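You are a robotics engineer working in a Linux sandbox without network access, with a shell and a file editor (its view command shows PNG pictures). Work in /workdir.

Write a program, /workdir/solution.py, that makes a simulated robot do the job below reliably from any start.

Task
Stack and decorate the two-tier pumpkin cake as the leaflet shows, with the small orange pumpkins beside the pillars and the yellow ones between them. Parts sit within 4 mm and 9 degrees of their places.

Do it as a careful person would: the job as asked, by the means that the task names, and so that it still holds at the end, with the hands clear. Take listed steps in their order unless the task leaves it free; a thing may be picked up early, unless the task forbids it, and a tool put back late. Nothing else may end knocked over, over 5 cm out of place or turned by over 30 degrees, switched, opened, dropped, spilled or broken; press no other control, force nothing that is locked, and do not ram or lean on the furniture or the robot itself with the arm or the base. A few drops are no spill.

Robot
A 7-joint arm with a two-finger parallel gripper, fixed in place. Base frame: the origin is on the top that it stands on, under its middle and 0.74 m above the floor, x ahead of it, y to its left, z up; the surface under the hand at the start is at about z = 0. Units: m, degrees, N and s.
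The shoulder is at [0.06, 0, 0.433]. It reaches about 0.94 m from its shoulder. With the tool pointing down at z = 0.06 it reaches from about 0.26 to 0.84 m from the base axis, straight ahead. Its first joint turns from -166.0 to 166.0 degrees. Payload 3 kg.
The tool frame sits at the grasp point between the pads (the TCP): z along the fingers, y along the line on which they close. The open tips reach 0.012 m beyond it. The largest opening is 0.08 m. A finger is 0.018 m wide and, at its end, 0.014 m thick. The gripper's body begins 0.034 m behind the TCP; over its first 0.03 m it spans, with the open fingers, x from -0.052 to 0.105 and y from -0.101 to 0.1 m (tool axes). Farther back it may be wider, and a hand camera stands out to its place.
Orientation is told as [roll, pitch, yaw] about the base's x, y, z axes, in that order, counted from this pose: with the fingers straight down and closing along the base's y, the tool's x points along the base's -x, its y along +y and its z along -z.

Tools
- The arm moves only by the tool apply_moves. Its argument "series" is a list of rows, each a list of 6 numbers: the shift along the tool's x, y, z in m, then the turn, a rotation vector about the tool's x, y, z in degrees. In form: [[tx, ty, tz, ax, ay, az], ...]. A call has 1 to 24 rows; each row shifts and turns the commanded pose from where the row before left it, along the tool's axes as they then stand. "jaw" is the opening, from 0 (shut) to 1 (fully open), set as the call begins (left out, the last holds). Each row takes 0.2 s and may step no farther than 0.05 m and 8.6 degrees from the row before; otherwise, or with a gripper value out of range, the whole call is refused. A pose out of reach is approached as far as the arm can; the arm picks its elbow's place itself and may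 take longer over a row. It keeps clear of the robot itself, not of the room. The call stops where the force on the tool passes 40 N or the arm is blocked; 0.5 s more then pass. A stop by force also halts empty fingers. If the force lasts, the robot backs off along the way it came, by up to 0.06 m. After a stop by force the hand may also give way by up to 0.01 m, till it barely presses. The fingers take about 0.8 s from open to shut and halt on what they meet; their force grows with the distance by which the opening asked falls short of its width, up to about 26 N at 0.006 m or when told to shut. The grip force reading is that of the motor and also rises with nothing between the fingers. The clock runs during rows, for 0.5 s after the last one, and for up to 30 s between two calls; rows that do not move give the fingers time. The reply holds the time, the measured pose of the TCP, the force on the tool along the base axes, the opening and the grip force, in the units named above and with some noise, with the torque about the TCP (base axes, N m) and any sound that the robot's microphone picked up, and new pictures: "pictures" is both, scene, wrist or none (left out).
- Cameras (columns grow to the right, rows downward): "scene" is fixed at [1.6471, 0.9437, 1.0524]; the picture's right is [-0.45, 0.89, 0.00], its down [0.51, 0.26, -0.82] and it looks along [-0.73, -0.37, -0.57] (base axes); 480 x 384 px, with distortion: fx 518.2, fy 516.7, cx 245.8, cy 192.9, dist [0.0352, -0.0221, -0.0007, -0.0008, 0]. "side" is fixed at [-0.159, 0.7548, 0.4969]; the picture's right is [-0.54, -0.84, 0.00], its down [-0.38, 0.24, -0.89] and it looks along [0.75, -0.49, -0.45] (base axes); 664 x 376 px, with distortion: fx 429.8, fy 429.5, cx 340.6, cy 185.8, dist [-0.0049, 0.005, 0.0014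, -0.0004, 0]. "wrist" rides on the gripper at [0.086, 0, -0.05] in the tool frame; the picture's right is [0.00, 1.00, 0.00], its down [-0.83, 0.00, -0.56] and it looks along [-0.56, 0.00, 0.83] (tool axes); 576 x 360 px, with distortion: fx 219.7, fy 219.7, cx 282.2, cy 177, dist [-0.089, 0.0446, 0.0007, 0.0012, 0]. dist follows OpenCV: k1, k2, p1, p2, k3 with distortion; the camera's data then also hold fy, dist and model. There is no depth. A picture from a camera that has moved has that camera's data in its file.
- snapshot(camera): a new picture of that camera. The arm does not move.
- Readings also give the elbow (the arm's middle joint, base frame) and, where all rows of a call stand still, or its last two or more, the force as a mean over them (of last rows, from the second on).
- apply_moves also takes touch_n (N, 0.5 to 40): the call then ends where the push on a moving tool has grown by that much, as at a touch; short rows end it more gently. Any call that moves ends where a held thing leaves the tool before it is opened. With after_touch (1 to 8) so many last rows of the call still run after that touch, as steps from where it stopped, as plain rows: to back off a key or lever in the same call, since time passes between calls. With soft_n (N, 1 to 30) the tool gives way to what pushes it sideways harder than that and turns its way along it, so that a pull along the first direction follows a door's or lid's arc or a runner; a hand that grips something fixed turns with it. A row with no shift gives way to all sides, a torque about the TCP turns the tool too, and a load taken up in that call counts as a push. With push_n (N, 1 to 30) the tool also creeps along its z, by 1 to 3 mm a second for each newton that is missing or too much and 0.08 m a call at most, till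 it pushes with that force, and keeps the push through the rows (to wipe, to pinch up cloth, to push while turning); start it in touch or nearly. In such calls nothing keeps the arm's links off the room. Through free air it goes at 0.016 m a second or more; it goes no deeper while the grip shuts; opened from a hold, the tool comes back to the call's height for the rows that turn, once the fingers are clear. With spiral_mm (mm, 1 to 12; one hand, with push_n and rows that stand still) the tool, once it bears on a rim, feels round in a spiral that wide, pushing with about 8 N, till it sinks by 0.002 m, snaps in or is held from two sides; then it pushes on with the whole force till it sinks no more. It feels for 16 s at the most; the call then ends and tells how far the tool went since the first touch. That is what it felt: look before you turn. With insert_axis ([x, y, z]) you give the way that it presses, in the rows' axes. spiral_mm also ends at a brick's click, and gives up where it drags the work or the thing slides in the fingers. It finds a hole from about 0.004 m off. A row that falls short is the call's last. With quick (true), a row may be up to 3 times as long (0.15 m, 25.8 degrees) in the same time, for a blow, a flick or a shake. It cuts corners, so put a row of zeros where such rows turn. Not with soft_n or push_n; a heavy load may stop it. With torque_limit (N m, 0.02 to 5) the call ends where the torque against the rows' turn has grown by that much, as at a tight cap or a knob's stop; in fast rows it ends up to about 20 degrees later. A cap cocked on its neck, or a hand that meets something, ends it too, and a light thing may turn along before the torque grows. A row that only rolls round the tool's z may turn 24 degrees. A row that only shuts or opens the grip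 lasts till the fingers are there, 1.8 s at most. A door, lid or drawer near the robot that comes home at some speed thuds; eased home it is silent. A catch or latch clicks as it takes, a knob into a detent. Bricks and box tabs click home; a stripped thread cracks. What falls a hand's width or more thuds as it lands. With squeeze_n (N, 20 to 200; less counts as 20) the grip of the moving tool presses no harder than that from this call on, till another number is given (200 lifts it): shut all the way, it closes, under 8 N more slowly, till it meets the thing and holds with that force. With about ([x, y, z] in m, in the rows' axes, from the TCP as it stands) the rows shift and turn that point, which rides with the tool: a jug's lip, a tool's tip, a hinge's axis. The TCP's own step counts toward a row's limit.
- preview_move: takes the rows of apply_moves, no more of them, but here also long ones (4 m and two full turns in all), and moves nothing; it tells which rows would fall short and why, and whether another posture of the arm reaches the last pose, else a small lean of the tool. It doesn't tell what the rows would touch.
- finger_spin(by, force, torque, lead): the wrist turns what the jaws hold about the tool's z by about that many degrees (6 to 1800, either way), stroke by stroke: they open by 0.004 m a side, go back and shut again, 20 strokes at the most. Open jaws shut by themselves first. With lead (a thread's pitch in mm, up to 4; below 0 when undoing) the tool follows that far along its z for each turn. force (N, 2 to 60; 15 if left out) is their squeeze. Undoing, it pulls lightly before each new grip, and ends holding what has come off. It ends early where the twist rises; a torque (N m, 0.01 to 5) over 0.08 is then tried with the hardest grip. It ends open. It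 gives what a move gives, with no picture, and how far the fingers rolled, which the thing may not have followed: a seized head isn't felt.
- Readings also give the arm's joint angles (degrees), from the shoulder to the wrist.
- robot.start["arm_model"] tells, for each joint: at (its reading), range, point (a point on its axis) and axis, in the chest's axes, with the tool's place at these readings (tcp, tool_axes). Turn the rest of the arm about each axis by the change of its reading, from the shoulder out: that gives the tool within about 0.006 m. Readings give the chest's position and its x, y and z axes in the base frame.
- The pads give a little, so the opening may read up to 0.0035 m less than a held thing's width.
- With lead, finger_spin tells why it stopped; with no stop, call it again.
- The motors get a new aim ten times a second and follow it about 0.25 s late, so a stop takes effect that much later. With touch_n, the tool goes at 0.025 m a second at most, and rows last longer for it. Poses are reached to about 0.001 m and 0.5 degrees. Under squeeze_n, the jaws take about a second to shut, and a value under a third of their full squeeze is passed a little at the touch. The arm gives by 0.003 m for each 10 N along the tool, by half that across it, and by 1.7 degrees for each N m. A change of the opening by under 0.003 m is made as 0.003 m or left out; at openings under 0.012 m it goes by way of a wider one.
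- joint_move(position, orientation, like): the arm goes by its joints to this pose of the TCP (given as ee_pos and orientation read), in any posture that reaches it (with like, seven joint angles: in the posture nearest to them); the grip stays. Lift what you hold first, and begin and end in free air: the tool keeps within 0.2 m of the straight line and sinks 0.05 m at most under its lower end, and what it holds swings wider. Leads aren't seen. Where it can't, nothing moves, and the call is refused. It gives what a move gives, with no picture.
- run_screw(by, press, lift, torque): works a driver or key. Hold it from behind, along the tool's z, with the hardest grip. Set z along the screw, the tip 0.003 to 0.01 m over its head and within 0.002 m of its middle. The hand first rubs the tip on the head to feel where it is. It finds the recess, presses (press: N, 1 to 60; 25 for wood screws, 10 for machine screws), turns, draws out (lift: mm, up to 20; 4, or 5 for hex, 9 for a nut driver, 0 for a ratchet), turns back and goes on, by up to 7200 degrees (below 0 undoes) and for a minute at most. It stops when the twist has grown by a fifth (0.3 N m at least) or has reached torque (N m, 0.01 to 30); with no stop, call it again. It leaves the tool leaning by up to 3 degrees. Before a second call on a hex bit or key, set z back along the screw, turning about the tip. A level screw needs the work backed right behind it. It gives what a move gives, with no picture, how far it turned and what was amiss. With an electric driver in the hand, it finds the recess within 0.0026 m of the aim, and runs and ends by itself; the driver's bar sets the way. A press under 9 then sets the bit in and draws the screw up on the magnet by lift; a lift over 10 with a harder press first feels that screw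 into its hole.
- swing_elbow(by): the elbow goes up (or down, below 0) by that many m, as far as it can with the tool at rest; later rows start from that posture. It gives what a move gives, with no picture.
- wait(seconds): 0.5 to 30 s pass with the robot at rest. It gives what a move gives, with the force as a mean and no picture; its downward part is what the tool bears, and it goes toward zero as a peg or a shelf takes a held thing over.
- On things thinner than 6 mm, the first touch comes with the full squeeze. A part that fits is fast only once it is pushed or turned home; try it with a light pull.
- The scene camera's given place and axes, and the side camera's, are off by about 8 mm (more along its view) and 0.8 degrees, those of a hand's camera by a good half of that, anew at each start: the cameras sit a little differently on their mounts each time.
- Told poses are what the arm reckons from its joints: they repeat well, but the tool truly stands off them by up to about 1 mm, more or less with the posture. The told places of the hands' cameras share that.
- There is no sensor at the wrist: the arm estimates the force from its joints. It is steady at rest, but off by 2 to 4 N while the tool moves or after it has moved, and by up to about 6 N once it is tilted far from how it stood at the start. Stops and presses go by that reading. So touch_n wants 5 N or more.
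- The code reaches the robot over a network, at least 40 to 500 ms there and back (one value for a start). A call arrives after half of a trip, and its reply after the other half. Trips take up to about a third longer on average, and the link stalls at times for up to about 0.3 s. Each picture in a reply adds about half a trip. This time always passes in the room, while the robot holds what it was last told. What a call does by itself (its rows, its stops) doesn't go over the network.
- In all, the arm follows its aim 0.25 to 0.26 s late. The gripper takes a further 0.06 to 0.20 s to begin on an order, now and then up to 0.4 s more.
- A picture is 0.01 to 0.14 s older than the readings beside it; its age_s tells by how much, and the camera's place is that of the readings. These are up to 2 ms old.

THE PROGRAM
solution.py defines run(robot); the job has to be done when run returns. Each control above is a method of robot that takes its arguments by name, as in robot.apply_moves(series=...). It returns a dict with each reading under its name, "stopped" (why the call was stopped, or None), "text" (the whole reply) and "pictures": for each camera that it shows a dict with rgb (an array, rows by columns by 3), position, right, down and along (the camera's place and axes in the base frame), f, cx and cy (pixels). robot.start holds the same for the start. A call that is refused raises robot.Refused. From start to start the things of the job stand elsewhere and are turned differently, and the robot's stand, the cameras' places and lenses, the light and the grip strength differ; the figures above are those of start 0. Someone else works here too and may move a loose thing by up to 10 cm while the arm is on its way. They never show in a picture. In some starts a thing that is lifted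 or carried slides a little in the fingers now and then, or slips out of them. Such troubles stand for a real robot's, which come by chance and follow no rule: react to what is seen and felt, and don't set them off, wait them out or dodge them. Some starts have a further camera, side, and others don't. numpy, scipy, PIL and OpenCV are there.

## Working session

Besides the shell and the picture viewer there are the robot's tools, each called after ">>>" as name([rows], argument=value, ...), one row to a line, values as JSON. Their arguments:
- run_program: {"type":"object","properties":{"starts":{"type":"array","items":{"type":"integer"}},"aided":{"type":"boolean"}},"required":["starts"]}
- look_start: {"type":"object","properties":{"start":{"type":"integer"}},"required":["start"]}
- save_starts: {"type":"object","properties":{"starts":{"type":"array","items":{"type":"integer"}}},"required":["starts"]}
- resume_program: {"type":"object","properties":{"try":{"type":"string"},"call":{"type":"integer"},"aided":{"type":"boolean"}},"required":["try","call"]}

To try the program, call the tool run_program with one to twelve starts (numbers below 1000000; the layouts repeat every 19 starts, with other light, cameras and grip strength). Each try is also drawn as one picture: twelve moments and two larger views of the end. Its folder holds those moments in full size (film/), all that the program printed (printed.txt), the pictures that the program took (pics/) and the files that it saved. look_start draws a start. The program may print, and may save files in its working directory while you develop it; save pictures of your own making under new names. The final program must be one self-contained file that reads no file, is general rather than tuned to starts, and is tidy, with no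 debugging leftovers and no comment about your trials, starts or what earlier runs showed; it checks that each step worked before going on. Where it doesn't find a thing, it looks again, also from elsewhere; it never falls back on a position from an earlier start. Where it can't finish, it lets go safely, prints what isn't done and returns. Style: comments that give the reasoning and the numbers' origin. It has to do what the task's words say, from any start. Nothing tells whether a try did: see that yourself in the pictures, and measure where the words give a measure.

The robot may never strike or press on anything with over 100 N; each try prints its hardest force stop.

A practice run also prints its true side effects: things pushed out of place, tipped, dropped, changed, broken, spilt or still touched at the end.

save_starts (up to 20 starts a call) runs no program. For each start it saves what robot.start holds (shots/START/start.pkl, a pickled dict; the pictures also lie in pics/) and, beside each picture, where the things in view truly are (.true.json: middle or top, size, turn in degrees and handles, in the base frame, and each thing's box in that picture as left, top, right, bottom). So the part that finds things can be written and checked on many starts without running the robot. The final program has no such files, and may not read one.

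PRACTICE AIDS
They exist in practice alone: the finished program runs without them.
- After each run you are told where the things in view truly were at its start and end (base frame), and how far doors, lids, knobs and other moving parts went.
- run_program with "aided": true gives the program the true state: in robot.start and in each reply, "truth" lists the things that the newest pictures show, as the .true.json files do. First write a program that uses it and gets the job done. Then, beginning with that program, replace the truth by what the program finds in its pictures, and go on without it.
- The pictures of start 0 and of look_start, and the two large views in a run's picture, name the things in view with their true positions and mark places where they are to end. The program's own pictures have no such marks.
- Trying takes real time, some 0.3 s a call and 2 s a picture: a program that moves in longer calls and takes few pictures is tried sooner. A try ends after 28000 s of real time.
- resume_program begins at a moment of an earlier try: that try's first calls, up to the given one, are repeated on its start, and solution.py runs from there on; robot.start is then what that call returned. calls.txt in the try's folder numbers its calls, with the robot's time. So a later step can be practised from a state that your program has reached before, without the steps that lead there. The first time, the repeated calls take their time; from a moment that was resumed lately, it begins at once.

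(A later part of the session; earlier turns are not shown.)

```bash
cd /workdir; cat src/p4_job.py
```

```text
# ------------------------------------------------------------------- ways of doing each thing

CAMERA = np.array([0.087, 0.0, -0.05])                                      # in the tool's axes
CAMERA_AXES = np.array([[0, 1, 0], [-0.83, 0, -0.56], [-0.56, 0, 0.83]]).T  # right, down, along
GAZE = 23       # from the fingers to the middle of the picture's part above them

# A held part's lower end and its axis, in the tool's axes, and the opening that it was taken with.
Grip = namedtuple('Grip', 'kind tip axis opening by_stem', defaults=(False,))


def part_balls(grip):
    kind = grip.kind
    if kind in RODS:
        stations = [(h, kind.radius) for h in np.linspace(kind.radius, kind.top - kind.foot - kind.radius, 12)]
    else:
        stations = [(0.002, 0.002), (0.01, 0.002), ((kind.holder + kind.top) / 2 - kind.foot, kind.radius)]
    return np.array([[*(grip.tip + h * grip.axis), r] for h, r in stations])


def finger_balls(opening):
    """Each finger with its mount, a little enlarged: what has to be left out of a picture."""
    finger = np.vstack([FINGER, [[x, y, -0.046, 0.003] for x in (-0.009, 0.009) for y in (0.014, 0.03)]])
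    finger = finger + [0, opening / 2, 0, 0.0015]
    return [finger, finger * [1, -1, 1, 1]]


def sight_balls(target, camera=CAMERA, first=0.02):
    """Points on the line from `target` to the camera, which must not be hidden."""
    way = camera - target
    lengths = np.arange(first, np.linalg.norm(way), 0.01)
    return np.c_[target + lengths[:, None] * unit(way), np.zeros(len(lengths))]


def way_out(R):
    """Straight up; backward along the fingers where they lie nearly level under something."""
    return UP if R[2, 2] < -0.8 else -R[:, 2]


class Table:
    """Where the things are, as last seen."""

    def __init__(self):
        self.cake = self.leaflet = None
        self.board = None       # the tier board: its pedestal, and the azimuth of the pillars' end
        self.tier = None        # the small tier's middle while it stands on the pedestal
        self.patches = []       # the two blue boards, as points
        self.waiting = []       # (kind, place) of the parts in their holders
        self.holders = []       # (kind, place) of the emptied holders
        self.filled = set()     # the PLACES that are done
        self.stacked = []       # (radius, top) of the small tier and of what stands on it

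    def hole(self, place):
        if place.ring:
            return self.cake.hole(place)
        return at_height(self.cake.middle, self.stacked[(LARGE, STICK).index(place.kind)][1])

    def drums(self):
        """The cake so far."""
        drums = [(*self.cake.middle[:2], CAKE_RADIUS, 0, CAKE_TOP)]
        drums += [(*self.hole(p)[:2], p.kind.radius, 0, seated_top(p.kind, CAKE_TOP)) for p in self.filled if p.ring]
        if self.stacked:
            drums.append((*self.cake.middle[:2], PLATE_RADIUS, 0, PILLAR_TOP + PLATE_THICKNESS))
        return drums + [(*self.cake.middle[:2], radius, 0, top) for radius, top in self.stacked]

    def top(self, hole):
        """What that hole is in."""
        return Obstacles([drum for drum in self.drums() if drum[4] == hole[2]])

    def is_vacant(self, point):
        """Whether that point lies outside of all known things."""
        return self.obstacles(floor=-1.0).gap(np.array([[*point, 0.0]])) > -0.002

    def obstacles(self, skip=None, sink=None, floor=BOARD_TOP, more=()):
        """`skip`: a spot whose things are left out. `sink`: the height of a top that a part goes into."""
        drums = [*more] + [(*p[:2], kind.radius, 0, kind.top) for kind, p in self.waiting]
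        drums += [(*p[:2], 0.012 if kind is PILLAR else 0.009, 0, kind.holder) for kind, p in self.holders]
        if self.board:
            drums.append((*self.board.middle[:2], PEDESTAL_RADIUS, 0, PEDESTAL_TOP))
        if self.tier is not None:
            drums += [(*self.tier[:2], PLATE_RADIUS, 0, PEDESTAL_TOP + PLATE_THICKNESS),
                      (*self.tier[:2], TIER_RADIUS, 0, PEDESTAL_TOP + TIER_HEIGHT)]
        drums = [d for d in drums if skip is None or apart(d, skip) > 0.02]
        if self.cake:
            drums += [(*d[:4], d[4] - 0.03 * (d[4] == sink)) for d in self.drums()]
        if not self.leaflet:
            return Obstacles(drums, floor=LEAFLET_TOP)
        foot, level = self.leaflet.middle, turned('z', self.leaflet.yaw)
        axes, half = level @ turned('y', LEAFLET_LEAN), np.array([0.03, *LEAFLET_SIZE / 2])
        room = [(foot + level @ [behind + 1, 0, z + 1], level, np.ones(3)) for behind, z in (SHELF, WALL)]
        return Obstacles(drums, [(foot + axes @ (half * [1, 0, 1]), axes, half)], floor, room)


def view_ways(points, distance, slants, balls, earlier=(), toward=None):
    """Poses that show the points above the fingers, looking at one of the `slants` from straight down.

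    Those from farther away are for where the hand has no room.
    """
    for (rank, slant), yaw, farther in itertools.product(enumerate(slants), range(0, 360, 15), (0, 0.3, 0.6)):
        R = leaning(yaw, slant - GAZE)
        camera = points.mean(axis=0) - distance * (1 + farther) * leaning(yaw, slant)[:, 2]
        right, down, ahead = ((points - camera) @ R @ CAMERA_AXES).T
        outside = (np.abs(right) > 1.15 * ahead) | (down < -0.75 * ahead) | (down > 0.27 * ahead)
        again = sum(np.linalg.norm(camera - c) < 0.3 * distance for c in earlier)
        astray = 0.0 if toward is None else abs(wrap(yaw - toward)) / 60
        yield Way(3 * outside.mean() + 0.1 * rank + again + astray + 12 * farther, [(camera - R @ CAMERA, R)], [balls])


def taking(grip, grasp, R, rise, cost, sight=()):
    """Look from 6 cm back, slide in along the fingers, lift by `rise`, and leave."""
    spread, holding = hand_balls(grip.opening), np.vstack([hand_balls(2 * grip.kind.radius), part_balls(grip)])
    lifted = grasp + rise * UP
    poses = [grasp - 0.06 * R[:, 2], grasp - 0.025 * R[:, 2], grasp, lifted, lifted + 0.05 * way_out(R)]
    return Way(cost, [(p, R) for p in poses], [np.vstack([spread, *sight]), spread, spread, holding, holding], grip)


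def pick_ways(kind, spot):
    """Out of its holder."""
    for (rank, lean), yaw in itertools.product(enumerate(kind.leans), range(0, 360, 15 if kind is not STICK else 6)):
        R = leaning(yaw, lean)
        grasp = at_height(spot, kind.grip) - kind.short * R[:, 2]
        grip = Grip(kind, R.T @ (at_height(spot, kind.foot) - grasp), R.T @ UP, kind.opening)
        sight = sight_balls(R.T @ (at_height(spot, kind.top) - grasp) + [0, 0, 0.06])
        yield taking(grip, grasp, R, kind.holder - kind.foot + 0.002, 0.1 * rank, sight)


def lean_of(axis):
    """The hand's lean at which a part with that axis (tool axes) stands upright."""
    return np.degrees(np.arctan2(-axis[0], -axis[2]))


LAYING_LEANS = (-45, 25)    # beyond these the camera, or the box opposite it, meets the ground before the fingers


def awkwardness(grip):
    """At the cake the hand can lean by 60 degrees and list by 10. Held otherwise, a pumpkin has to be laid down again,
    if possible on its pick, as only from there it can be taken well."""
    lean = lean_of(grip.axis)
    if grip.kind in RODS or abs(lean) < 61 and abs(grip.axis[1]) < 0.18:
        return abs(lean + 15) / 30
    tilt = tilt_of(leaning(0, np.clip(lean, *LAYING_LEANS)) @ grip.axis)
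    return 5 + np.clip((tilt - ON_PICK) / 8, 0, 3) + 3 * grip.axis[1] ** 2


def fallen_holds(kind, tip, axis):
    """(point to take it at, its tip and axis once it is held, the hand's azimuth, the width to span, cost).

    At best the jaws close across its axis. Where there is no room for that, a pumpkin is taken
    askew, and a rod nearer to its middle, where the closing pads (18 mm wide) also turn it into line.
    """
    length, reach = kind.top - kind.foot, kind.grip - kind.foot
    if kind not in RODS:
        for skew in range(-80, 81, 10):
            yield tip + reach * axis, tip, axis, azimuth_of(axis) + skew, 2 * kind.radius, abs(skew) / 40
        return
    for (tip, axis), lower, skew in itertools.product(
            [(tip, axis), (tip + length * axis, -axis)], length * np.array([0, 0.18, 0.36]), range(-45, 46, 15)):
        point, aligned = tip + (reach - lower) * axis, turned('z', skew) @ axis
        width = 2 * kind.radius / np.cos(np.radians(skew)) + 0.018 * np.tan(np.radians(abs(skew)))
        yield point, point - (reach - lower) * aligned, aligned, azimuth_of(aligned), width, lower / 0.01 + abs(skew) / 5


def fallen_ways(kind, tip, axis):
    for (point, held_tip, held_axis, yaw, width, cost), turn, lean, short, spare in itertools.product(
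            fallen_holds(kind, tip, axis), (0, 180), range(-42, 43, 6), (0.0, 0.003, 0.006, 0.009), (0.016, 0.01)):
        R = leaning(yaw + turn, lean)
        grasp = point - short * R[:, 2]
        grip = Grip(kind, R.T @ (held_tip - grasp), R.T @ held_axis, width + spare)
        if (part_balls(grip) @ [0, 0, 1, -1]).min() > -0.033:       # clear of the gripper's body
            yield taking(grip, grasp, R, 0.02, cost + awkwardness(grip) + short / 0.004 - spare / 0.006)


def laying_ways(grip, patches, found_at):
    """Pairs of ways: to lay the held part elsewhere on a board, and to take it from its top end again."""
    kind, spots = grip.kind, np.vstack(patches)
    inside = [p for p in spots if (np.linalg.norm(spots - p, axis=1) < 0.05).sum() > 14 and apart(p, found_at) > 0.04]
    part, hand = part_balls(grip), hand_balls(grip.opening)

    def depth(balls, lean):
        return (balls[:, 3] - balls[:, :3] @ leaning(0, lean)[2]).max()

    def upset(lean, resting):
        """Degrees off a resting tilt, and mm that it drops as the hand meets the board first."""
        drop = max(0.0, depth(hand, lean) - depth(part, lean))
        off = abs(tilt_of(leaning(0, lean) @ grip.axis) - resting)
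        return max(off, 3 * off - 30) + 2000 * drop + abs(lean) / 5 + 50 * (resting == ON_STEM)

    choices = itertools.product(range(*LAYING_LEANS), (ON_FLANK,) if kind in RODS else (ON_PICK, ON_STEM))
    lean, resting = min(choices, key=lambda choice: upset(*choice))
    for spot, yaw in itertools.product(inside, range(0, 360, 20)):
        R = leaning(yaw, lean)
        grasp = at_height(spot, BOARD_TOP + 0.002 + max(depth(part, lean), depth(hand, lean)))
        lying = at_height(grasp + R @ (grip.tip + (kind.grip - kind.foot) * grip.axis), BOARD_TOP + kind.radius + 0.006)
        again = leaning(azimuth_of(R @ grip.axis), -36 if resting == ON_STEM else -18)
        yield (taking(grip, grasp, R, 0.01, 0.0),
               Way(0.0, [(lying - back * again[:, 2], again) for back in (0.06, 0)], [hand] * 2))


def upright(grip, yaw):
    """The tool's axes with which the held part stands upright."""
    R = leaning(yaw, lean_of(grip.axis))
    return Rotation.align_vectors([UP], [R @ grip.axis])[0].as_matrix() @ R


# A hole catches a tip from 2 mm off; a ring of tries that far apart covers 4 mm.
NEAR_MISSES = np.array([np.zeros(3)] + [0.0025 * heading(angle) for angle in (0, 180, 60, 240, 120, 300)])


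def sinking(grip, over, R, top):
    """How deep the part is pushed in from the pose `over`. The fit is loose, so it settles the rest by itself.

    The hand stays 2.5 mm off the drum `top`, and the part 3.5 mm off the bottom of its hole.
    """
    return min(grip.kind.sunk - 0.0035, top.gap(posed(hand_balls(grip.kind.opening), over, R)) - 0.0025)


def set_ways(grip, hole, top):
    """Look from a little way out, come over the hole, sink the part by half at least, open."""
    kind = grip.kind
    holding, spread = np.vstack([hand_balls(2 * kind.radius), part_balls(grip)]), hand_balls(kind.opening - 0.004)
    for yaw in range(0, 360, 10):
        R = upright(grip, yaw)
        over = hole - R @ grip.tip
        depth = sinking(grip, over, R, top)
        look = over + 0.008 * UP + (0.03 * UP if kind is PILLAR else -0.05 * R[:, 2])   # the part mustn't hide the hole
        poses = [look, over + 0.008 * UP, over - depth * UP]
        balls = [np.vstack([holding, sight_balls(R.T @ (hole - look))]), holding, spread]
        if depth > kind.sunk / 2:
            yield Way(1 - depth / kind.sunk, [(p, R) for p in poses], balls, yaw)


# The small tier is wider than the jaws open and its plate is too thin to carry it in a pinch, so it
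# is taken as a sandwich: one finger under the plate, the other on the icing. The hand is 0.2 m tall
# this way round and can only get under the plate pitched by 29 degrees; the lower finger then tips
# the tier on its pedestal. Each stage is (distance of the lower pad's heel from the pedestal's axis,
# its height, the hand's pitch). The tip stops 3 mm short of the pedestal, and the last stage is such
# that the tier lies parallel to the fingers when the upper pad arrives, else that pad levers it out.
HEEL = np.array([0.0, -FULL_OPENING / 2, -0.005])
SCOOP = [(0.097, 0.066, 36), (0.077, 0.0505, 34), (0.065, 0.0495, 31), (0.056, 0.0495, 29),
         (0.050, 0.0515, 27.5), (0.0495, 0.058, 22), (0.047, 0.060, 19.5)]
LIFT = [(0.006, 18), (0.012, 17), (0.03, 14), (0.13, 14)]       # (rise, pitch) with the tier in the grip
# The upper pad only gets wholly onto the icing if the tier overhangs toward the hand. Its pegs
# stand 11 mm off the pedestal, so this much is free.
OVERHANG = 0.008
# The cake pushes back with 0.6 N for each mm under 53 mm and dents from 7 N on; with less than
# 2.5 N the tier's weight levers it out of the grip. This width gives 3 to 4 N.
SANDWICH, SANDWICH_FORCE, SPONGE_STIFFNESS = 0.0475, 3.2, 600.0
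JAW_GIVE = 0.006        # how far the jaws stay short of their order at the full squeeze

# The tier in that grip, in the tool's axes: the middle of its underside and its axis, and the
# hand's azimuth from a peg.
HeldTier = namedtuple('HeldTier', 'middle axis offset')
WELL_HELD = HeldTier(np.array([0.0, -TIER_HEIGHT / 2, 0.041]), np.array([0.0, 1.0, 0.0]), 60.0)


def tier_balls(held):
    """The plate's rim, the circle of the pegs' tips and the cake."""
    forward = unit(np.cross([1, 0, 0], held.axis))
    rim = circle(1, 0, 24) @ [np.cross(held.axis, forward), forward, held.axis]
    return np.vstack([np.c_[held.middle + radius * rim + rise * held.axis, np.full(len(rim), ball)]
                      for radius, rise, ball in ((0.064, 0.002, 0.004), (0.042, -0.006, 0.006), (0.03, 0.034, 0.018))])


def heel_pose(middle, azimuth, reach, height, pitch):
    """The pose of the open hand whose lower pad's heel is `reach` from the axis through `middle`."""
    R = sideways(azimuth, pitch)
    return at_height(middle + reach * heading(azimuth), height) - R @ HEEL, R


def scoop_poses(middle, azimuth):
    """From above, under the plate, and up again."""
    poses = [heel_pose(middle, azimuth, *stage) for stage in SCOOP]
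    lifted = [(poses[-1][0] + rise * UP, sideways(azimuth, pitch)) for rise, pitch in LIFT]
    return [(poses[0][0] + 0.1 * UP, poses[0][1])] + poses + lifted


PUSH_OPENING = 0.016


def push_ways(middle, goal):
    """Two finger tips, a little apart so that it doesn't turn, slide the tier by its upper edge.

    The hand leans over the tier, as its far side is out of the upright hand's reach. Where the
    wrist is at its end, the hand may stand askew by less than the angle of friction (19 degrees).
    """
    ahead = unit(at_height(goal - middle, 0))
    for lean, flip, skew in itertools.product((12, 20, 24, 28, 34), (0, 1), (0, 8, -8, 16, -16)):
        facing = azimuth_of(ahead) + skew
        R = leaning(facing + 180 * flip, (2 * flip - 1) * lean)
        flank = 0.0083 * np.sign(R[2, 0]) * R[:, 0]     # half a finger's width, less what the gap swallows
        end = at_height(goal - TIER_RADIUS * heading(facing), PEDESTAL_TOP + TIER_HEIGHT) + flank
        behind = end - (apart(goal, middle) + 0.009) * ahead
        poses = [behind + 0.05 * UP, behind, end, end - 0.008 * ahead, behind + 0.05 * UP]
        yield Way(lean / 40 + abs(skew) / 20, [(p, R) for p in poses], [HAND] * len(poses))


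# The tier comes down tilted, far peg first, as the hand has to pitch by this much to pass the pumpkins.
SEATING_PITCH = 19.5
# (rise, shift toward the hand) of that peg's root over its pillar's mouth; it comes down on its own slant.
LOWER = [(0.06, 0.0), (0.016, -0.004), (0.009, -0.003), (0.003, -0.001)]
# Opened, the lower finger lets the near pegs down into their pillars. Its heel follows the plate's
# arc, so as not to drag it: (shift outward, height, pitch). Then it leaves between plate and pumpkin.
SINK = [(0.001, 0.143, 23.5), (0.0015, 0.136, 27.5), (0.002, 0.129, 30.5), (0.003, 0.1235, 33)]
LEAVE = [(0.06, 0.1235, 27), (0.085, 0.1245, 22), (0.12, 0.137, 22), (0.15, 0.2, 22)]


def stack_poses(held, cake, pillar):
    """`pillar`: the azimuth of the one that takes the far peg."""
    far = wrap(held.offset - 180, 120) + 180
    toward = np.array([np.sin(np.radians(far)), 0, -np.cos(np.radians(far))])
    peg = held.middle + PILLAR_RING * unit(toward - (toward @ held.axis) * held.axis)
    R, out = sideways(pillar + far, SEATING_PITCH), heading(pillar + far)
    seated = at_height(cake.middle + PILLAR_RING * heading(pillar), PILLAR_TOP) - R @ peg
    poses = [(seated + rise * UP + shift * out, R) for rise, shift in LOWER]
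    heel = poses[-1][0] + R @ HEEL
    axis = heel - (heel - cake.middle) @ out * out
    return (poses + [heel_pose(heel, pillar + far, *stage) for stage in SINK]
            + [heel_pose(axis, pillar + far, *stage) for stage in LEAVE])


def carry_poses(first, last, height):
    """Stops between two poses, close enough for straight moves to keep the tier level."""
    start = azimuth_of(-first[1][:, 2])
    turn = wrap(azimuth_of(-last[1][:, 2]) - start)
    return [(at_height(first[0] + share * (last[0] - first[0]), height), sideways(start + share * turn, LIFT[-1][1]))
            for share in np.linspace(0, 1, int(abs(turn) / 25) + 3)]


Journey = namedtuple('Journey', 'azimuth offset pillar height')


def tier_ways(board, cake):
    """The whole journey at once, as the wrist must not flip on it.

    The pegs can't be seen; they lie 60 and 180 degrees from the board's long axis. Midway between
    two of them the tier tips straight; from nearer to one it tends to roll off sideways.
    """
    spread, holding = hand_balls(FULL_OPENING), np.vstack([hand_balls(SANDWICH), tier_balls(WELL_HELD)])
    upper = HAND[HAND[:, 1] > -0.05]    # at the pillars, the lower end passes the cake alike from all sides
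    for side, off in itertools.product((0, 120, 240), (0, -3, 3, -6, 6, -9, 9, -12, 12, -16, 16, -20, 20)):
        azimuth, held = board.yaw + side + off, WELL_HELD._replace(offset=60 + off)
        taking = scoop_poses(board.middle, azimuth)
        for pillar, height in itertools.product(cake.yaw + np.array([0, 120, 240]), (0.24, 0.3)):
            seating = stack_poses(held, cake, pillar)
            carry = carry_poses(taking[-1], seating[0], height)
            balls = ([spread] * (1 + len(SCOOP)) + [holding] * (len(LIFT) + len(carry) + 1)
                     + [upper] * (len(seating) - 1))
            yield Way(abs(off) / 5 + height, taking + carry + seating, balls, Journey(azimuth, held.offset, pillar, height))
```

```bash
cd /workdir; sed -n 1,420p src/p5_run.py
```

```text
# ----------------------------------------------------------------------------------- the job

class Job:
    ATTEMPTS = 7        # at each step; a fallen part may take four of them

    def __init__(self, robot):
        self.robot, self.arm, self.table = robot, Arm(robot), Table()
        self.planner = Planner(self.arm)
        self.mount, self.calibrated = np.zeros(6), False
        self.held = None        # a Grip or a HeldTier
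        self.origin = None      # the Way by which the held thing was taken, up to the last pose passed
        self.lost_at = None     # where a part left the hand, till it has been looked for
        self.doubted = []       # where a part seemed to wait, but didn't
        self.sandwich, self.strength = SANDWICH, 26.0       # the full squeeze; each grip tells it anew

    # ------------------------------------------------------------------------------ moving

    def load(self):
        if self.held is None:
            return []
        return [part_balls(self.held) if isinstance(self.held, Grip) else tier_balls(self.held)]

    def check_hold(self):
        """A hard part keeps the jaws apart (the pads give by up to 5 mm); the soft tier is checked by sight."""
        grip, width = self.held, self.arm.width
        if not isinstance(grip, Grip) or -0.006 < width - 2 * grip.kind.radius < 0.003:
            return
        if grip.kind not in (ORANGE, YELLOW) or not 0.001 < width < 0.005:
            self.held, self.lost_at = None, self.arm.p
            raise Trouble(f'the {grip.kind.name} is not in the fingers')
        if not grip.by_stem:        # its body has slid past the pads, which takes 2 cm
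            self.held = grip._replace(tip=self.origin.note.tip - 0.02 * grip.axis, by_stem=True)
            raise Trouble(f'the {grip.kind.name} hangs by its stem')

    def follow(self, motion):
        """A stop for a lost thing also comes when it has only slid; then the move goes on."""
        for _ in range(3):
            stopped = motion()
            self.check_hold()
            if not stopped:
                return
            if 'left the tool' not in stopped:
                break
            if isinstance(self.held, HeldTier) and self.sandwich_force() < 0.3 * SANDWICH_FORCE:
                self.held = None
                raise Trouble('the small tier slipped out of the grip')
        raise Trouble(f'the arm was stopped ({stopped})')

    def go(self, p, R, **options):
        self.follow(lambda: self.arm.move(p, R, **options))

    def plan(self, ways, obstacles, what, least=0.001):
        way = self.planner.best(ways, obstacles, least)
        if way is None:
            raise Trouble(f'there is no free way to {what}')
        return way

    def travel(self, way):
        balls = np.vstack([hand_balls(self.arm.width), *self.load()])
        self.follow(lambda: self.planner.travel(way, self.table.obstacles(), balls, bool(self.held)))

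    def back_off(self):
        """Out from between things after a step has failed; a hand that is high up is clear already."""
        arm = self.arm
        if self.table.obstacles().gap(posed(np.vstack([hand_balls(arm.width), *self.load()]), arm.p, arm.R)) < 0.01:
            arm.move(arm.p + 0.04 * (UP if self.held else way_out(arm.R)), arm.R, step=0.005)

    # ----------------------------------------------------------------------------- looking

    def past_the_hand(self, picture, hidden=()):
        carried = finger_balls(self.arm.width) + self.load()
        return View(picture, self.mount, [posed(balls, self.arm.p, self.arm.R) for balls in carried] + list(hidden))

    def view(self, hidden=()):
        picture = self.arm.picture()
        self.check_hold()
        return self.past_the_hand(picture, hidden)

    def look_at(self, points, distance, slants, earlier=None, toward=None, hidden=()):
        """Goes where the points are in view, but not to an `earlier` place of the camera."""
        earlier = [] if earlier is None else earlier
        balls = np.vstack([hand_balls(self.arm.width), *self.load()])
        ways = view_ways(points, distance, slants, balls, earlier, toward)
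        self.travel(self.plan(ways, self.table.obstacles(), 'look from', least=0.012))
        view = self.view(hidden)
        earlier.append(view.origin)
        return view

    def glance(self):
        """A first idea of the cake and the leaflet from the fixed camera, good to about 2 cm."""
        view = View(self.robot.start['pictures']['scene'])
        for middle, _, _ in search(view, CAKE_PATTERN, grid([0.3, 0], 0.75, 0.02), 0.02, least=0.7):
            self.table.cake, self.table.leaflet = Disc(middle, 0.0), find_leaflet(view, middle, least=0.55)

    def overview(self):
        """From high up: the cake roughly, the leaflet and the two boards; sweeps the table if need be."""
        table, earlier = self.table, []
        sweep = [0.5 * heading(azimuth) for azimuth in (0, 35, -35, 70, -70)]
        middle = table.cake.middle if table.cake else sweep.pop(0)
        for _ in range(9):
            points = circle(0.25, 0.03)
            if table.leaflet:       # the boards lie left and right of the cake, as the leaflet faces it
                points = points * [0.8, 1.5, 1] @ turned('z', table.leaflet.yaw).T
            view = self.look_at(middle + points, 0.46, (5, 15, -10), earlier)
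            found = search(view, CAKE_FROM_ABOVE, grid(middle, 0.3, 0.015), 0.015, least=0.6)
            if found:
                middle = found[0][0]
                table.leaflet = (find_leaflet(view, middle, table.leaflet) or find_leaflet(view, middle)
                                 or table.leaflet)
                table.patches = blue_patches(view, middle)
                if table.leaflet and len(table.patches) == 2:
                    table.cake = Disc(middle, table.cake.yaw if table.cake else 0.0)
                    return view
            elif sweep:
                middle = sweep.pop(0)
        raise Trouble('the cake, the leaflet and the two boards were not all found')

    def calibrate(self):
        """The hand's camera is up to 1 cm off its told place; the cake's holes, seen from four sides, tell how."""
        table, views, cakes = self.table, [], []
        for turn, slant in ((-70, 28), (70, 28), (0, 38), (0, -10), (-35, 10), (35, 10)):
            view = self.look_at(table.cake.middle + circle(0.09, CAKE_TOP), 0.21, (slant,),
                                toward=azimuth_of(table.cake.middle) + turn)
            cake = find_cake(view, table.cake.middle, 0.04, table.filled)
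            if cake:
                views, cakes = views + [view], cakes + [cake]
            if len(views) == 4:
                mount, cake, misfit = calibrate(views, cakes, table.filled)
                if misfit < 1.2:
                    self.mount, self.calibrated, table.cake = mount, True, cake
                    return
                break
        raise Trouble("the cake's holes were not seen in the same places from four sides")

    def locate_cake(self):
        """By its marks; once the small tier covers those, by the topmost hole."""
        table, earlier = self.table, []
        for _ in range(3):
            top = table.stacked[-1][1] if table.stacked else CAKE_TOP
            view = self.look_at(table.cake.middle + circle(0.09, top), 0.23, (5, 18), earlier)
            if table.stacked:
                hole = find_hole(view, at_height(table.cake.middle, top), (PICK_HOLE, STICK_HOLE)[len(table.stacked) > 1], 0.025)
                cake = None if hole is None else table.cake._replace(middle=at_height(hole, 0))
            else:
                cake = find_cake(view, table.cake.middle, 0.12, table.filled)
            if cake:
                table.cake = cake
                return
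        raise Trouble('the cake is not where it was')

    def missing(self):
        """The kinds of which fewer are known than the cake still needs."""
        needed = [place.kind for place in PLACES + TOPPINGS if place not in self.table.filled]
        known = [kind for kind, _ in self.table.waiting] + ([self.held.kind] if isinstance(self.held, Grip) else [])
        return [kind for kind in set(needed) if known.count(kind) < needed.count(kind)]

    def look_at_boards(self):
        """Finds the parts and the small tier; looks from other sides while something is missing."""
        table, earlier = self.table, []
        table.waiting, table.tier = [], None
        # What stands on the cake must not be taken for a part on a board behind it.
        cake = [np.c_[np.vstack([circle(r, z) for z in (0, top)]) + [x, y, 0], np.zeros(24)]
                for x, y, r, _, top in table.drums()]
        for patch in table.patches * 4:
            points = np.vstack([patch[::3], patch[::7] + 0.09 * UP])
            view = self.look_at(points, 0.3, (15, 5, -15, 28), earlier, hidden=cake)
            poses = on_blue(view, grid(patch.mean(axis=0), 0.2, 0.003))
            for shape, count in ((PILLAR, 3), (LARGE, 1), (ORANGE, 6), (STICK, 1)):
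                for kind, spot in find_parts(view, shape, poses, count):
                    if all(apart(spot, other) > 0.03 for _, other in table.waiting):
                        table.waiting.append((kind, spot))
            if table.tier is None and not table.stacked:
                table.tier = find_tier(view, patch.mean(axis=0), 0.15)
                if table.tier is not None:
                    table.board = find_board(view, table.tier) or table.board
            if not self.missing() and (table.stacked or table.tier is not None and table.board):
                return

    def survey(self):
        view = self.overview()
        if self.calibrated:
            self.locate_cake()
        else:
            self.calibrate()
            view.remount(self.mount)
            self.table.leaflet = find_leaflet(view, self.table.cake.middle, self.table.leaflet) or self.table.leaflet
        self.look_at_boards()

    # ------------------------------------------------------------------- the upright parts

    def pick(self, kind):
        table, arm = self.table, self.arm
        least = -0.002 if kind is STICK else 0.001      # under the robot's plate a finger may have to brush it
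        options = [(self.planner.best(pick_ways(kind, spot), table.obstacles(skip=spot), least), spot)
                   for other, spot in table.waiting if other is kind]
        way, spot = min(options, key=lambda option: option[0].cost if option[0] else np.inf)
        if way is None:
            self.doubt(spot, f'there is no free way to the {kind.name}')
        arm.jaws(kind.opening)
        self.travel(way)
        # Measured again from the very posture that takes it, so that the arm's own errors cancel.
        found = find_parts(self.view(), kind, grid(spot, 0.006, 0.003), 1)
        if not found or found[0][0] is not kind or apart(found[0][1], spot) > 0.006:
            self.doubt(spot, f'the {kind.name} is not where it was')
        table.waiting = [entry for entry in table.waiting if entry[1] is not spot]
        table.holders.append((kind, spot))
        self.take(way._replace(poses=[(p + found[0][1] - spot, R) for p, R in way.poses]))

    def doubt(self, spot, why):
        """What is taken for a waiting part a second time, and again isn't one, may be a fallen one."""
        self.table.waiting = [entry for entry in self.table.waiting if entry[1] is not spot]
        if any(apart(spot, other) < 0.02 for other in self.doubted):
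            self.lost_at = spot
        self.doubted.append(spot)
        raise Trouble(why)

    def take(self, way, fallen=False):
        """Beside a fallen part the fingers feel their way, and may meet the ground a little early."""
        arm, kind, (grasp, R) = self.arm, way.note.kind, way.poses[2]
        self.go(*way.poses[1])
        if fallen:
            arm.move(grasp, R, step=0.003, touch_n=10)
            if np.linalg.norm(grasp - arm.p) > 0.005:
                raise Trouble(f'the fingers did not get down beside the {kind.name}')
            way = way._replace(note=way.note._replace(tip=way.note.tip + R.T @ (grasp - arm.p)))
            for opening in np.linspace(way.note.opening, 2 * kind.radius + 0.003, 3)[1:]:
                arm.jaws(opening)       # a finger that arrives at full speed flings it away
        else:
            self.go(grasp, R, step=0.008)
        arm.jaws(0.0, squeeze_n=20 if kind is STICK else 200)       # the full squeeze cracks cinnamon
        self.held, self.origin = way.note, way
        self.check_hold()
        self.strength = arm.squeeze
        self.go(*way.poses[3], step=0.006)
        self.go(*way.poses[4])

    def fallen_candidates(self, kind, spots):
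        """What looks like that part and is not a known thing: (middle, yaw, the height that it lies on)."""
        table, earlier = self.table, []
        for spot in spots:
            try:
                view = self.look_at(at_height(spot, 0) + circle(0.18, 0), 0.36, (5, 15, 28), earlier)
            except Trouble:
                continue
            grounds = [(spot, 0.22, BOARD_TOP / 2), (table.cake.middle, CAKE_RADIUS, CAKE_TOP)]
            for middle, reach, ground in grounds + [(table.cake.middle, TIER_RADIUS, TIER_TOP)] * bool(table.stacked):
                for p, yaw in find_lying(view, kind, middle, reach, ground):
                    if apart(p, middle) < reach and table.obstacles(floor=0.0).gap(sight_balls(p, view.origin, 0.0)) > -0.002:
                        yield p, yaw, ground

    def inspect(self, kind, middle, yaw, ground):
        """A candidate from three sides; returns its pose, or None if it isn't that part, and the views."""
        earlier, sides = [], (yaw if kind in RODS else azimuth_of(middle)) + np.array([-90, 90, 0])
        views = [self.look_at(middle + circle(0.06, 0), 0.19, (32, 22, 12), earlier, side) for side in sides]
        sightings = [(view, *found) for view in views for found in find_lying(view, kind, middle, 0.02, ground)[:1]]
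        return fit_lying(kind, *zip(*sightings)) if len(sightings) > 1 else None, views

    def find_fallen(self, kind):
        """Looks where it was lost, then twice over the table."""
        spots = [self.table.cake.middle] + [patch.mean(axis=0) for patch in self.table.patches]
        spots, self.lost_at, tried = [self.lost_at] * (self.lost_at is not None) + 2 * spots, None, []
        for middle, yaw, ground in self.fallen_candidates(kind, spots):
            if sum(apart(middle, other) < 0.02 for other in tried) < 2:
                tried.append(middle)
                with contextlib.suppress(Trouble):      # a candidate out of reach is no reason to stop looking
                    fit, views = self.inspect(kind, middle, yaw, ground)
                    if fit and self.table.is_vacant(fit.tip + (kind.grip - kind.foot) * fit.axis):
                        return fit, views
        raise Trouble(f'no {kind.name} was found')

    def pick_up(self, place):
        """Takes a part that has fallen. If it can't be set in as it is then held, it is laid down for a better grip."""
        table, kind = self.table, place.kind
        (tip, axis, _), views = self.find_fallen(kind)
        if tilt_of(axis) < 25:
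            raise Trouble(f'the {kind.name} stands in a holder')
        # The fingers may have to go down to the table, so the boards count, and nearby their very edges.
        middle = at_height(tip + (kind.grip - kind.foot) * axis, 0)
        near = grid(middle, 0.06, 0.006) + BOARD_TOP * UP
        blue = np.any([view.read('blue', view.pixels(near)) > 0.5 for view in views], axis=0)
        flat = [(*table.cake.middle[:2], GOLD_RADIUS, 0, GOLD_TOP)] + [(*p[:2], 0.0045, 0, BOARD_TOP) for p in near[blue]]
        flat += [(*p[:2], 0.02, 0, BOARD_TOP) for p in np.vstack(table.patches) if 0.07 < apart(p, middle) < 0.14]
        way = self.plan(fallen_ways(kind, tip, axis), table.obstacles(floor=0.0, more=flat), f'the fallen {kind.name}')
        self.arm.jaws(way.note.opening)
        self.travel(way)
        self.take(way, fallen=True)
        self.origin = self.laying_way() or self.origin
        if self.setting_way(place) is None:
            self.put_back()
            raise Trouble(f'the {kind.name} could not be taken the right way round')

    def laying_way(self):
        """To the roomiest spot from which the held part can be taken well, else to any."""
        things = self.table.obstacles(floor=0.0)
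        pairs = sorted(laying_ways(self.held, self.table.patches, self.arm.p),
                       key=lambda pair: -min(map(things.gap_along, pair)))
        for ways in pairs + [pair[:1] for pair in pairs]:
            if all(self.planner.best([way], things) for way in ways[::-1]):
                return ways[0]
        return None

    def check_holder(self):
        """A part that slips on the way up may drop straight back into its holder."""
        kind, spot = self.table.holders[-1]
        way = self.planner.best(pick_ways(kind, spot), self.table.obstacles(skip=spot), -0.002)
        if way and apart(self.lost_at, spot) < 0.03:
            self.arm.jaws(kind.opening)
            self.travel(way)
            if find_parts(self.view(), kind, grid(spot, 0.003, 0.003), 1):
                self.table.waiting.append(self.table.holders.pop())
                self.lost_at = None

    def sight_held_part(self):
        """Measures the part in the grip, where it may have slid or turned; returns a view of what lies beyond it."""
        arm, picture = self.arm, self.arm.picture()
        self.check_hold()
        view, (kind, tip, axis, *_) = View(picture, self.mount), self.origin.note
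        if kind in RODS and abs(axis @ unit(CAMERA)) > 0.8:     # seen end on, it shows neither a slide nor a turn
            return self.past_the_hand(picture)
        fit = fit_held(view, kind, arm.p, arm.R, tip, axis)
        if fit:
            # The lean is measured to 2.5 degrees only, and a pillar that is set by that much binds in its hole.
            seen = arm.R.T @ fit.axis
            axis = next((known for known in (self.held.axis, axis) if known @ seen > np.cos(np.radians(4))), seen)
            self.held = self.held._replace(tip=arm.R.T @ (fit.tip - arm.p), axis=axis)
        return self.past_the_hand(picture)

    def sight_hole(self, view, place):
        """The hole as this picture has it; one that doesn't show is inferred from the nearest marks."""
        table = self.table
        hole = table.hole(place)
        if unit(view.origin - hole)[2] < 0.5:       # at so flat a look, a mm of height counts as two ahead
            return None
        if not place.ring:
            return find_hole(view, hole, HOLES[place.kind], 0.005)
        marks = sight_marks(view, table.cake, table.filled)
        if place in marks or not marks:
            return marks.get(place)
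        return hole + np.average([at_height(p - table.hole(other), 0) for other, p in marks.items()], axis=0,
                                 weights=[(apart(p, hole) + 0.02) ** -2 for p in marks.values()])

    def setting_way(self, place):
        table, hole = self.table, self.table.hole(place)
        return self.planner.best(set_ways(self.held, hole, table.top(hole)), table.obstacles(sink=hole[2]))

    def come_over(self, place):
        """Brings the held part to its hole; returns the hole and the tool's axes.

        Part and hole are measured in one picture, so that the camera's errors are the same for both.
        """
        table, confirmed = self.table, False
        for _ in range(4):
            expected, planned, way = table.hole(place), self.held, self.setting_way(place)
            if way is None:
                raise Trouble('there is no free way to the hole')
            self.travel(way)
            hole = self.sight_hole(self.sight_held_part(), place)
            if self.held.axis is not planned.axis:
                continue        # the hand has to lean otherwise, and needs room for that
            if hole is not None or confirmed:
                return expected if hole is None else hole, upright(self.held, way.note)
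            self.locate_cake()
            confirmed = apart(table.hole(place), expected) < 0.003
        raise Trouble('the hole was not found')

    def enters(self, over, R):
        """Sinks the tip 8 mm, feeling at rest after each step, as the force is unsteady on the move.

        A tip beside the hole meets 1.5 to 3 N for each mm, so these steps end under the 7 N that dent.
        """
        arm = self.arm
        self.go(over + 0.002 * UP, R, step=0.004, rest=2)
        force, sag = arm.force[2], arm.p[2] - over[2] - 0.002
        for depth in (-0.0003, 0.001, 0.0023, 0.0037, 0.0055, 0.008):
            self.go(over - depth * UP, R, rest=2)
            if arm.force[2] - force > 3.2 or arm.p[2] - (over[2] - depth) - sag > 0.0015:
                self.go(over + 0.005 * UP, R)
                return False
        return True

    def set_in(self, place):
        """Returns whether the part is then seen in its place."""
        table, arm, kind = self.table, self.arm, place.kind
        hole, R = self.come_over(place)
        aim = hole - R @ self.held.tip
        self.go(aim + 0.02 * UP, R, step=0.01)
        self.follow(lambda: arm.align(aim + 0.008 * UP, R, self.held.tip))
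        tries = aim + NEAR_MISSES @ turned('z', azimuth_of(np.cross(R[:, 1], UP))).T
        over = next((p for p in tries if self.enters(p, R)), None)
        if over is None:
            raise Trouble(f'the {kind.name} did not go into its hole')
        depth = sinking(self.held, over, R, table.top(table.hole(place)))
        arm.move(over - depth * UP, R, step=0.005, touch_n=6)
        self.check_hold()
        # From 2 cm deep on it is guided, and slips on when let go; a slide in the grip makes the depth less sure.
        if over[2] - arm.p[2] < min(depth / 2, 0.02 + np.linalg.norm(self.held.tip - self.origin.note.tip)):
            self.go(over + 0.008 * UP, R, step=0.005)
            raise Trouble(f'the {kind.name} stuck in its hole')
        self.held = None
        arm.jaws(kind.opening - 0.004 * (kind is not STICK))
        table.filled.add(place)
        if not place.ring:
            table.stacked.append((kind.radius, seated_top(kind, hole[2])))
        self.go(arm.aim[0] - 0.03 * R[:, 2], R, step=0.01)
        self.go(arm.aim[0] + 0.03 * UP, R)
        return stands_in(self.view(), kind, hole)

    def confirm(self, place):
        """Looks from elsewhere. A hole counts as taken, and is kept clear of, till it is seen empty."""
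        table, kind, earlier = self.table, place.kind, []
        hole = table.hole(place)
        for _ in range(3):
            view = self.look_at(hole + circle(0.04, 0.02), 0.2, (30, 40), earlier)
            if stands_in(view, kind, hole):
                return
            if find_hole(view, hole, HOLES[kind], 0.002) is not None:
                table.filled.remove(place)
                del table.stacked[len(table.stacked) - (not place.ring):]
```

```bash
cd /workdir; sed -n 421,660p src/p5_run.py
```

```text
                self.lost_at = hole
                break
        raise Trouble(f'the {kind.name} does not stand in its hole')

    def add_part(self, place):
        if place in self.table.filled:
            return self.confirm(place)
        if self.lost_at is not None and self.table.holders:
            self.check_holder()
        if self.held is None and self.lost_at is None and any(kind is place.kind for kind, _ in self.table.waiting):
            self.pick(place.kind)
        elif self.held is None:
            self.pick_up(place)
        if not self.set_in(place):
            self.confirm(place)

    # ---------------------------------------------------------------------- the small tier

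    def measure_tier(self):
        """The tier and its board in one picture, so that the one is known well against the other."""
        table, earlier = self.table, []
        for _ in range(3):
            points = table.board.middle + board_edges(0.01, 3)[0] @ turned('z', table.board.yaw).T
            view = self.look_at(points, 0.3, (10, 0, 25), earlier)
            tier, board = find_tier(view, table.board.middle, 0.03), find_board(view, table.board.middle)
            if tier is not None and board:
                table.tier, table.board = tier, board
                return
        raise Trouble('the small tier is not on its pedestal')

    def overhang_tier(self, azimuth):
        table, short = self.table, 0.0
        for pushes in range(5):
            goal = table.board.middle + OVERHANG * heading(azimuth)
            if apart(table.tier, goal) < 0.002:
                return
            # Leaning fingers meet the rounded edge late; a second push makes up for what the first fell short by.
            ahead = unit(at_height(goal - table.tier, 0))
            way = self.plan(push_ways(table.tier, goal + short * ahead), table.obstacles(), 'the small tier')
            self.arm.jaws(PUSH_OPENING)
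            self.travel(way)
            self.follow(lambda: self.arm.align(*way.poses[1]))
            self.go(*way.poses[2], step=0.002)
            for pose in way.poses[3:]:
                self.go(*pose)
            self.arm.jaws(FULL_OPENING)
            self.measure_tier()
            short = 0.0 if pushes % 2 else np.clip((goal - table.tier) @ ahead, 0, 0.004)
        raise Trouble('the small tier did not slide to the edge of its pedestal')

    def sight_held_tier(self):
        """Measures the tier in the grip; returns a view of what lies beyond it."""
        arm, picture = self.arm, self.arm.picture()
        view = View(picture, self.mount, [posed(balls, arm.p, arm.R) for balls in finger_balls(arm.width)])
        for droop, out in ((0, 0), (8, 0.002), (0, 0.008), (14, 0.006)):     # it turns about the lower pad's tip
            turn, pivot = turned('x', droop), np.array([0, self.held.middle[1], 0.012])
            middle = pivot + turn @ (self.held.middle + [0, 0, out] - pivot)
            fit = fit_tier(view, arm.p + arm.R @ middle, arm.R @ turn @ self.held.axis, squashed=0.13)
            if fit:
                self.held = self.held._replace(middle=arm.R.T @ (fit[0] - arm.p), axis=arm.R.T @ fit[1])
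                return self.past_the_hand(picture)
        raise Trouble('the small tier is not seen in the grip')

    def scoop_tier(self):
        """Brings the lower finger under the plate; returns the journey, its first poses and the jaws' order."""
        table, arm = self.table, self.arm
        arm.jaws(FULL_OPENING, squeeze_n=200)
        self.measure_tier()
        # The hand's model is generous at its lower end, which has to come within a hair of the table.
        obstacles = table.obstacles(skip=table.board.middle, floor=-0.01)
        way = self.plan(tier_ways(table.board, table.cake), obstacles, 'the small tier', least=0.0005)
        azimuth = way.note.azimuth
        self.overhang_tier(azimuth)
        # The jaws jerk on by several mm if something soft leaves them short of their order.
        order = arm.order_rounded_down(self.sandwich - JAW_GIVE * SANDWICH_FORCE / self.strength)
        self.travel(way)
        self.follow(lambda: arm.align(*scoop_poses(table.board.middle, azimuth)[1]))
        fit = fit_tier(self.view(), at_height(table.tier, PEDESTAL_TOP), UP, (SANDWICH - self.sandwich) / TIER_HEIGHT)
        if fit is None:
            raise Trouble('the small tier is not where it was')
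        # Sideways the hand lines up with the tier; ahead it is the pedestal that limits it.
        overhang = (table.tier - table.board.middle) @ heading(azimuth)
        poses = scoop_poses(fit[0] - overhang * heading(azimuth), azimuth)
        for pose in poses[2:5]:
            self.go(*pose, step=0.004)
        for pose in poses[5:len(SCOOP) + 1]:
            self.go(*pose, step=0.002, turn=1.0)
        return way.note, poses, order

    def sandwich_force(self):
        """A single reading is off by up to 0.7 N."""
        self.arm.wait(1.5)
        forces = []
        for _ in range(6):
            self.arm.stay()
            forces.append(self.arm.squeeze)
        return np.mean(forces)

    def take_tier(self):
        """The grip is tried in small lifts, while the tier's far edge would still come down on the pedestal."""
        journey, poses, order = self.scoop_tier()
        self.arm.jaws(order)
        self.held, self.origin = WELL_HELD._replace(offset=journey.offset), Way(0.0, poses[:len(SCOOP) + 1], None)
        self.table.tier = None
        force = self.sandwich_force()
        firm = force > 0.7 * SANDWICH_FORCE
        for pose in poses[len(SCOOP) + 1:]:
            if not firm:
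                self.sandwich -= max(0.001, round((SANDWICH_FORCE - force) / SPONGE_STIFFNESS, 3))
                raise Trouble('the small tier sits loosely in the grip')
            self.origin.poses.append(pose)
            self.go(*pose, step=0.003 if pose is not poses[-1] else 0.01, turn=1.5)
            self.sight_held_tier()
            # Farther out than 45 mm the pad is on the cake's rounded edge, and it works its way out.
            firm = self.held.middle[2] < 0.045 and self.held.axis[1] > np.cos(np.radians(4.5))
        return journey

    def return_tier(self):
        """Back onto the pedestal, and out the way that the hand came."""
        arm, poses = self.arm, self.origin.poses
        if apart(arm.p, poses[-1][0]) > 0.02:
            self.carry_tier(poses[-1], max(arm.p[2], poses[-1][0][2]))
        for pose in poses[:len(SCOOP) - 1:-1]:
            arm.move(*pose, step=0.004, turn=1.5)
        self.held = None
        arm.jaws(TIER_HEIGHT + 0.001)
        back = 0.0035 * unit(at_height(-arm.R[:, 2], 0))    # else the opening finger may land on the pedestal's rim
        self.go(arm.aim[0] + back, arm.aim[1])
        arm.jaws(FULL_OPENING)
        for p, R in poses[len(SCOOP) - 1::-1]:
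            self.go(p + back, R, step=0.005, turn=1.5)

    def carry_tier(self, pose, height):
        """In slow rows: a joint move jolts enough to work it loose."""
        for p, R in carry_poses((self.arm.p, self.arm.R), pose, height) + [pose]:
            if self.planner.posture(p, R, self.arm.q) is None:
                raise Trouble('there is no free way for the small tier')
            self.go(p, R, step=0.005, turn=1.7)

    def seat_tier(self, journey):
        """Returns whether the tier is then seen in its place."""
        table, arm = self.table, self.arm
        self.carry_tier(stack_poses(self.held, table.cake, journey.pillar)[0], journey.height)
        # The tier and the pillars' mouths in one picture: the camera's errors are the same for both.
        mouths = sight_marks(self.sight_held_tier(), table.cake, table.filled)
        if len(mouths) < 2:
            raise Trouble('the pillars are not where they were')
        shift = at_height(np.mean([p - table.hole(place) for place, p in mouths.items()], axis=0), 0)
        cake = table.cake._replace(middle=table.cake.middle + shift)
        poses = stack_poses(self.held, cake, journey.pillar)
        self.follow(lambda: arm.align(*poses[1]))
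        for pose in poses[2:len(LOWER)]:
            self.go(*pose, step=0.002)
        self.held = None
        arm.jaws(FULL_OPENING)
        table.stacked.append((TIER_RADIUS, TIER_TOP))
        for pose in poses[len(LOWER):-2]:
            self.go(*pose, step=0.003, turn=1.5)
        self.go(*poses[-2], step=0.01)
        view = self.view()
        self.go(*poses[-1])
        return sits_on_pillars(view, cake)

    def stack_tier(self):
        table, earlier = self.table, []
        if not table.stacked:
            self.locate_cake()
            if self.seat_tier(self.take_tier()):
                return
        points = table.cake.middle + circle(TIER_RADIUS, PILLAR_TOP + TIER_HEIGHT / 2)
        if not any(sits_on_pillars(self.look_at(points, 0.2, (55, 45), earlier), table.cake) for _ in range(3)):
            raise Trouble('the small tier does not sit on its pillars')

    # ---------------------------------------------------------------------------- the whole

    def put_back(self):
        """Takes the held part back to its holder; one that had fallen is laid down so that it can be taken better."""
        arm, planned = self.arm, self.origin.note
        poses = [(p - R @ (self.held.tip - planned.tip), R) for p, R in self.origin.poses]
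        (grasp, R), lifted, shift = poses[2], poses[3][0], NEAR_MISSES[0]
        if np.linalg.norm(arm.p - grasp) > 0.008:       # else it has hardly left its place
            self.travel(self.plan([Way(0.0, poses[-1:], self.origin.balls[-1:])], self.table.obstacles(), 'put it down', -0.01))
            for shift in NEAR_MISSES:
                self.go(lifted + shift, R, step=0.006)
                arm.move(grasp + shift, R, step=0.002, touch_n=10)
                if arm.p[2] < grasp[2] + 0.006:
                    break
        self.held, self.lost_at = None, None if (R @ planned.axis)[2] > 0.9 else arm.p
        arm.jaws(planned.opening)
        for p, R in poses[1::-1]:
            self.go(p + shift, R, step=0.005)

    def get_clear(self, empty_handed):
        if isinstance(self.held, HeldTier):
            self.return_tier()
        if self.held and self.held.by_stem:
            self.put_back()
        self.back_off()
        if self.held and empty_handed:
            self.put_back()

    def attempt(self, step, *arguments):
        """After a trouble everything is looked at anew, as things may have been moved; a lost part is sought first."""
        for failures in range(self.ATTEMPTS):
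            try:
                if failures:
                    self.get_clear(empty_handed=failures % 2 == 0)
                if (failures or not self.table.patches) and self.lost_at is None:
                    self.survey()
                return step(*arguments)
            except Exception as trouble:    # also a refused call, or a picture that upsets a fit
                last = trouble
        raise Trouble(last)

    def give_up(self, trouble):
        try:
            self.get_clear(empty_handed=True)
        except Exception as further:
            print(f'Could not put the held thing back: {further}.')
        left = [place.kind.name for place in PLACES + TOPPINGS if place not in self.table.filled]
        print(f'Stopped: {trouble}. Not done:', ', '.join(left + ['small tier'] * (not self.table.stacked)))

    def run(self):
        self.glance()
        try:
            for place in PLACES:
                self.attempt(self.add_part, place)
            self.attempt(self.stack_tier)
            for place in TOPPINGS:
                self.attempt(self.add_part, place)
        except Trouble as trouble:
            self.give_up(trouble)


def run(robot):
    Job(robot).run()
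```

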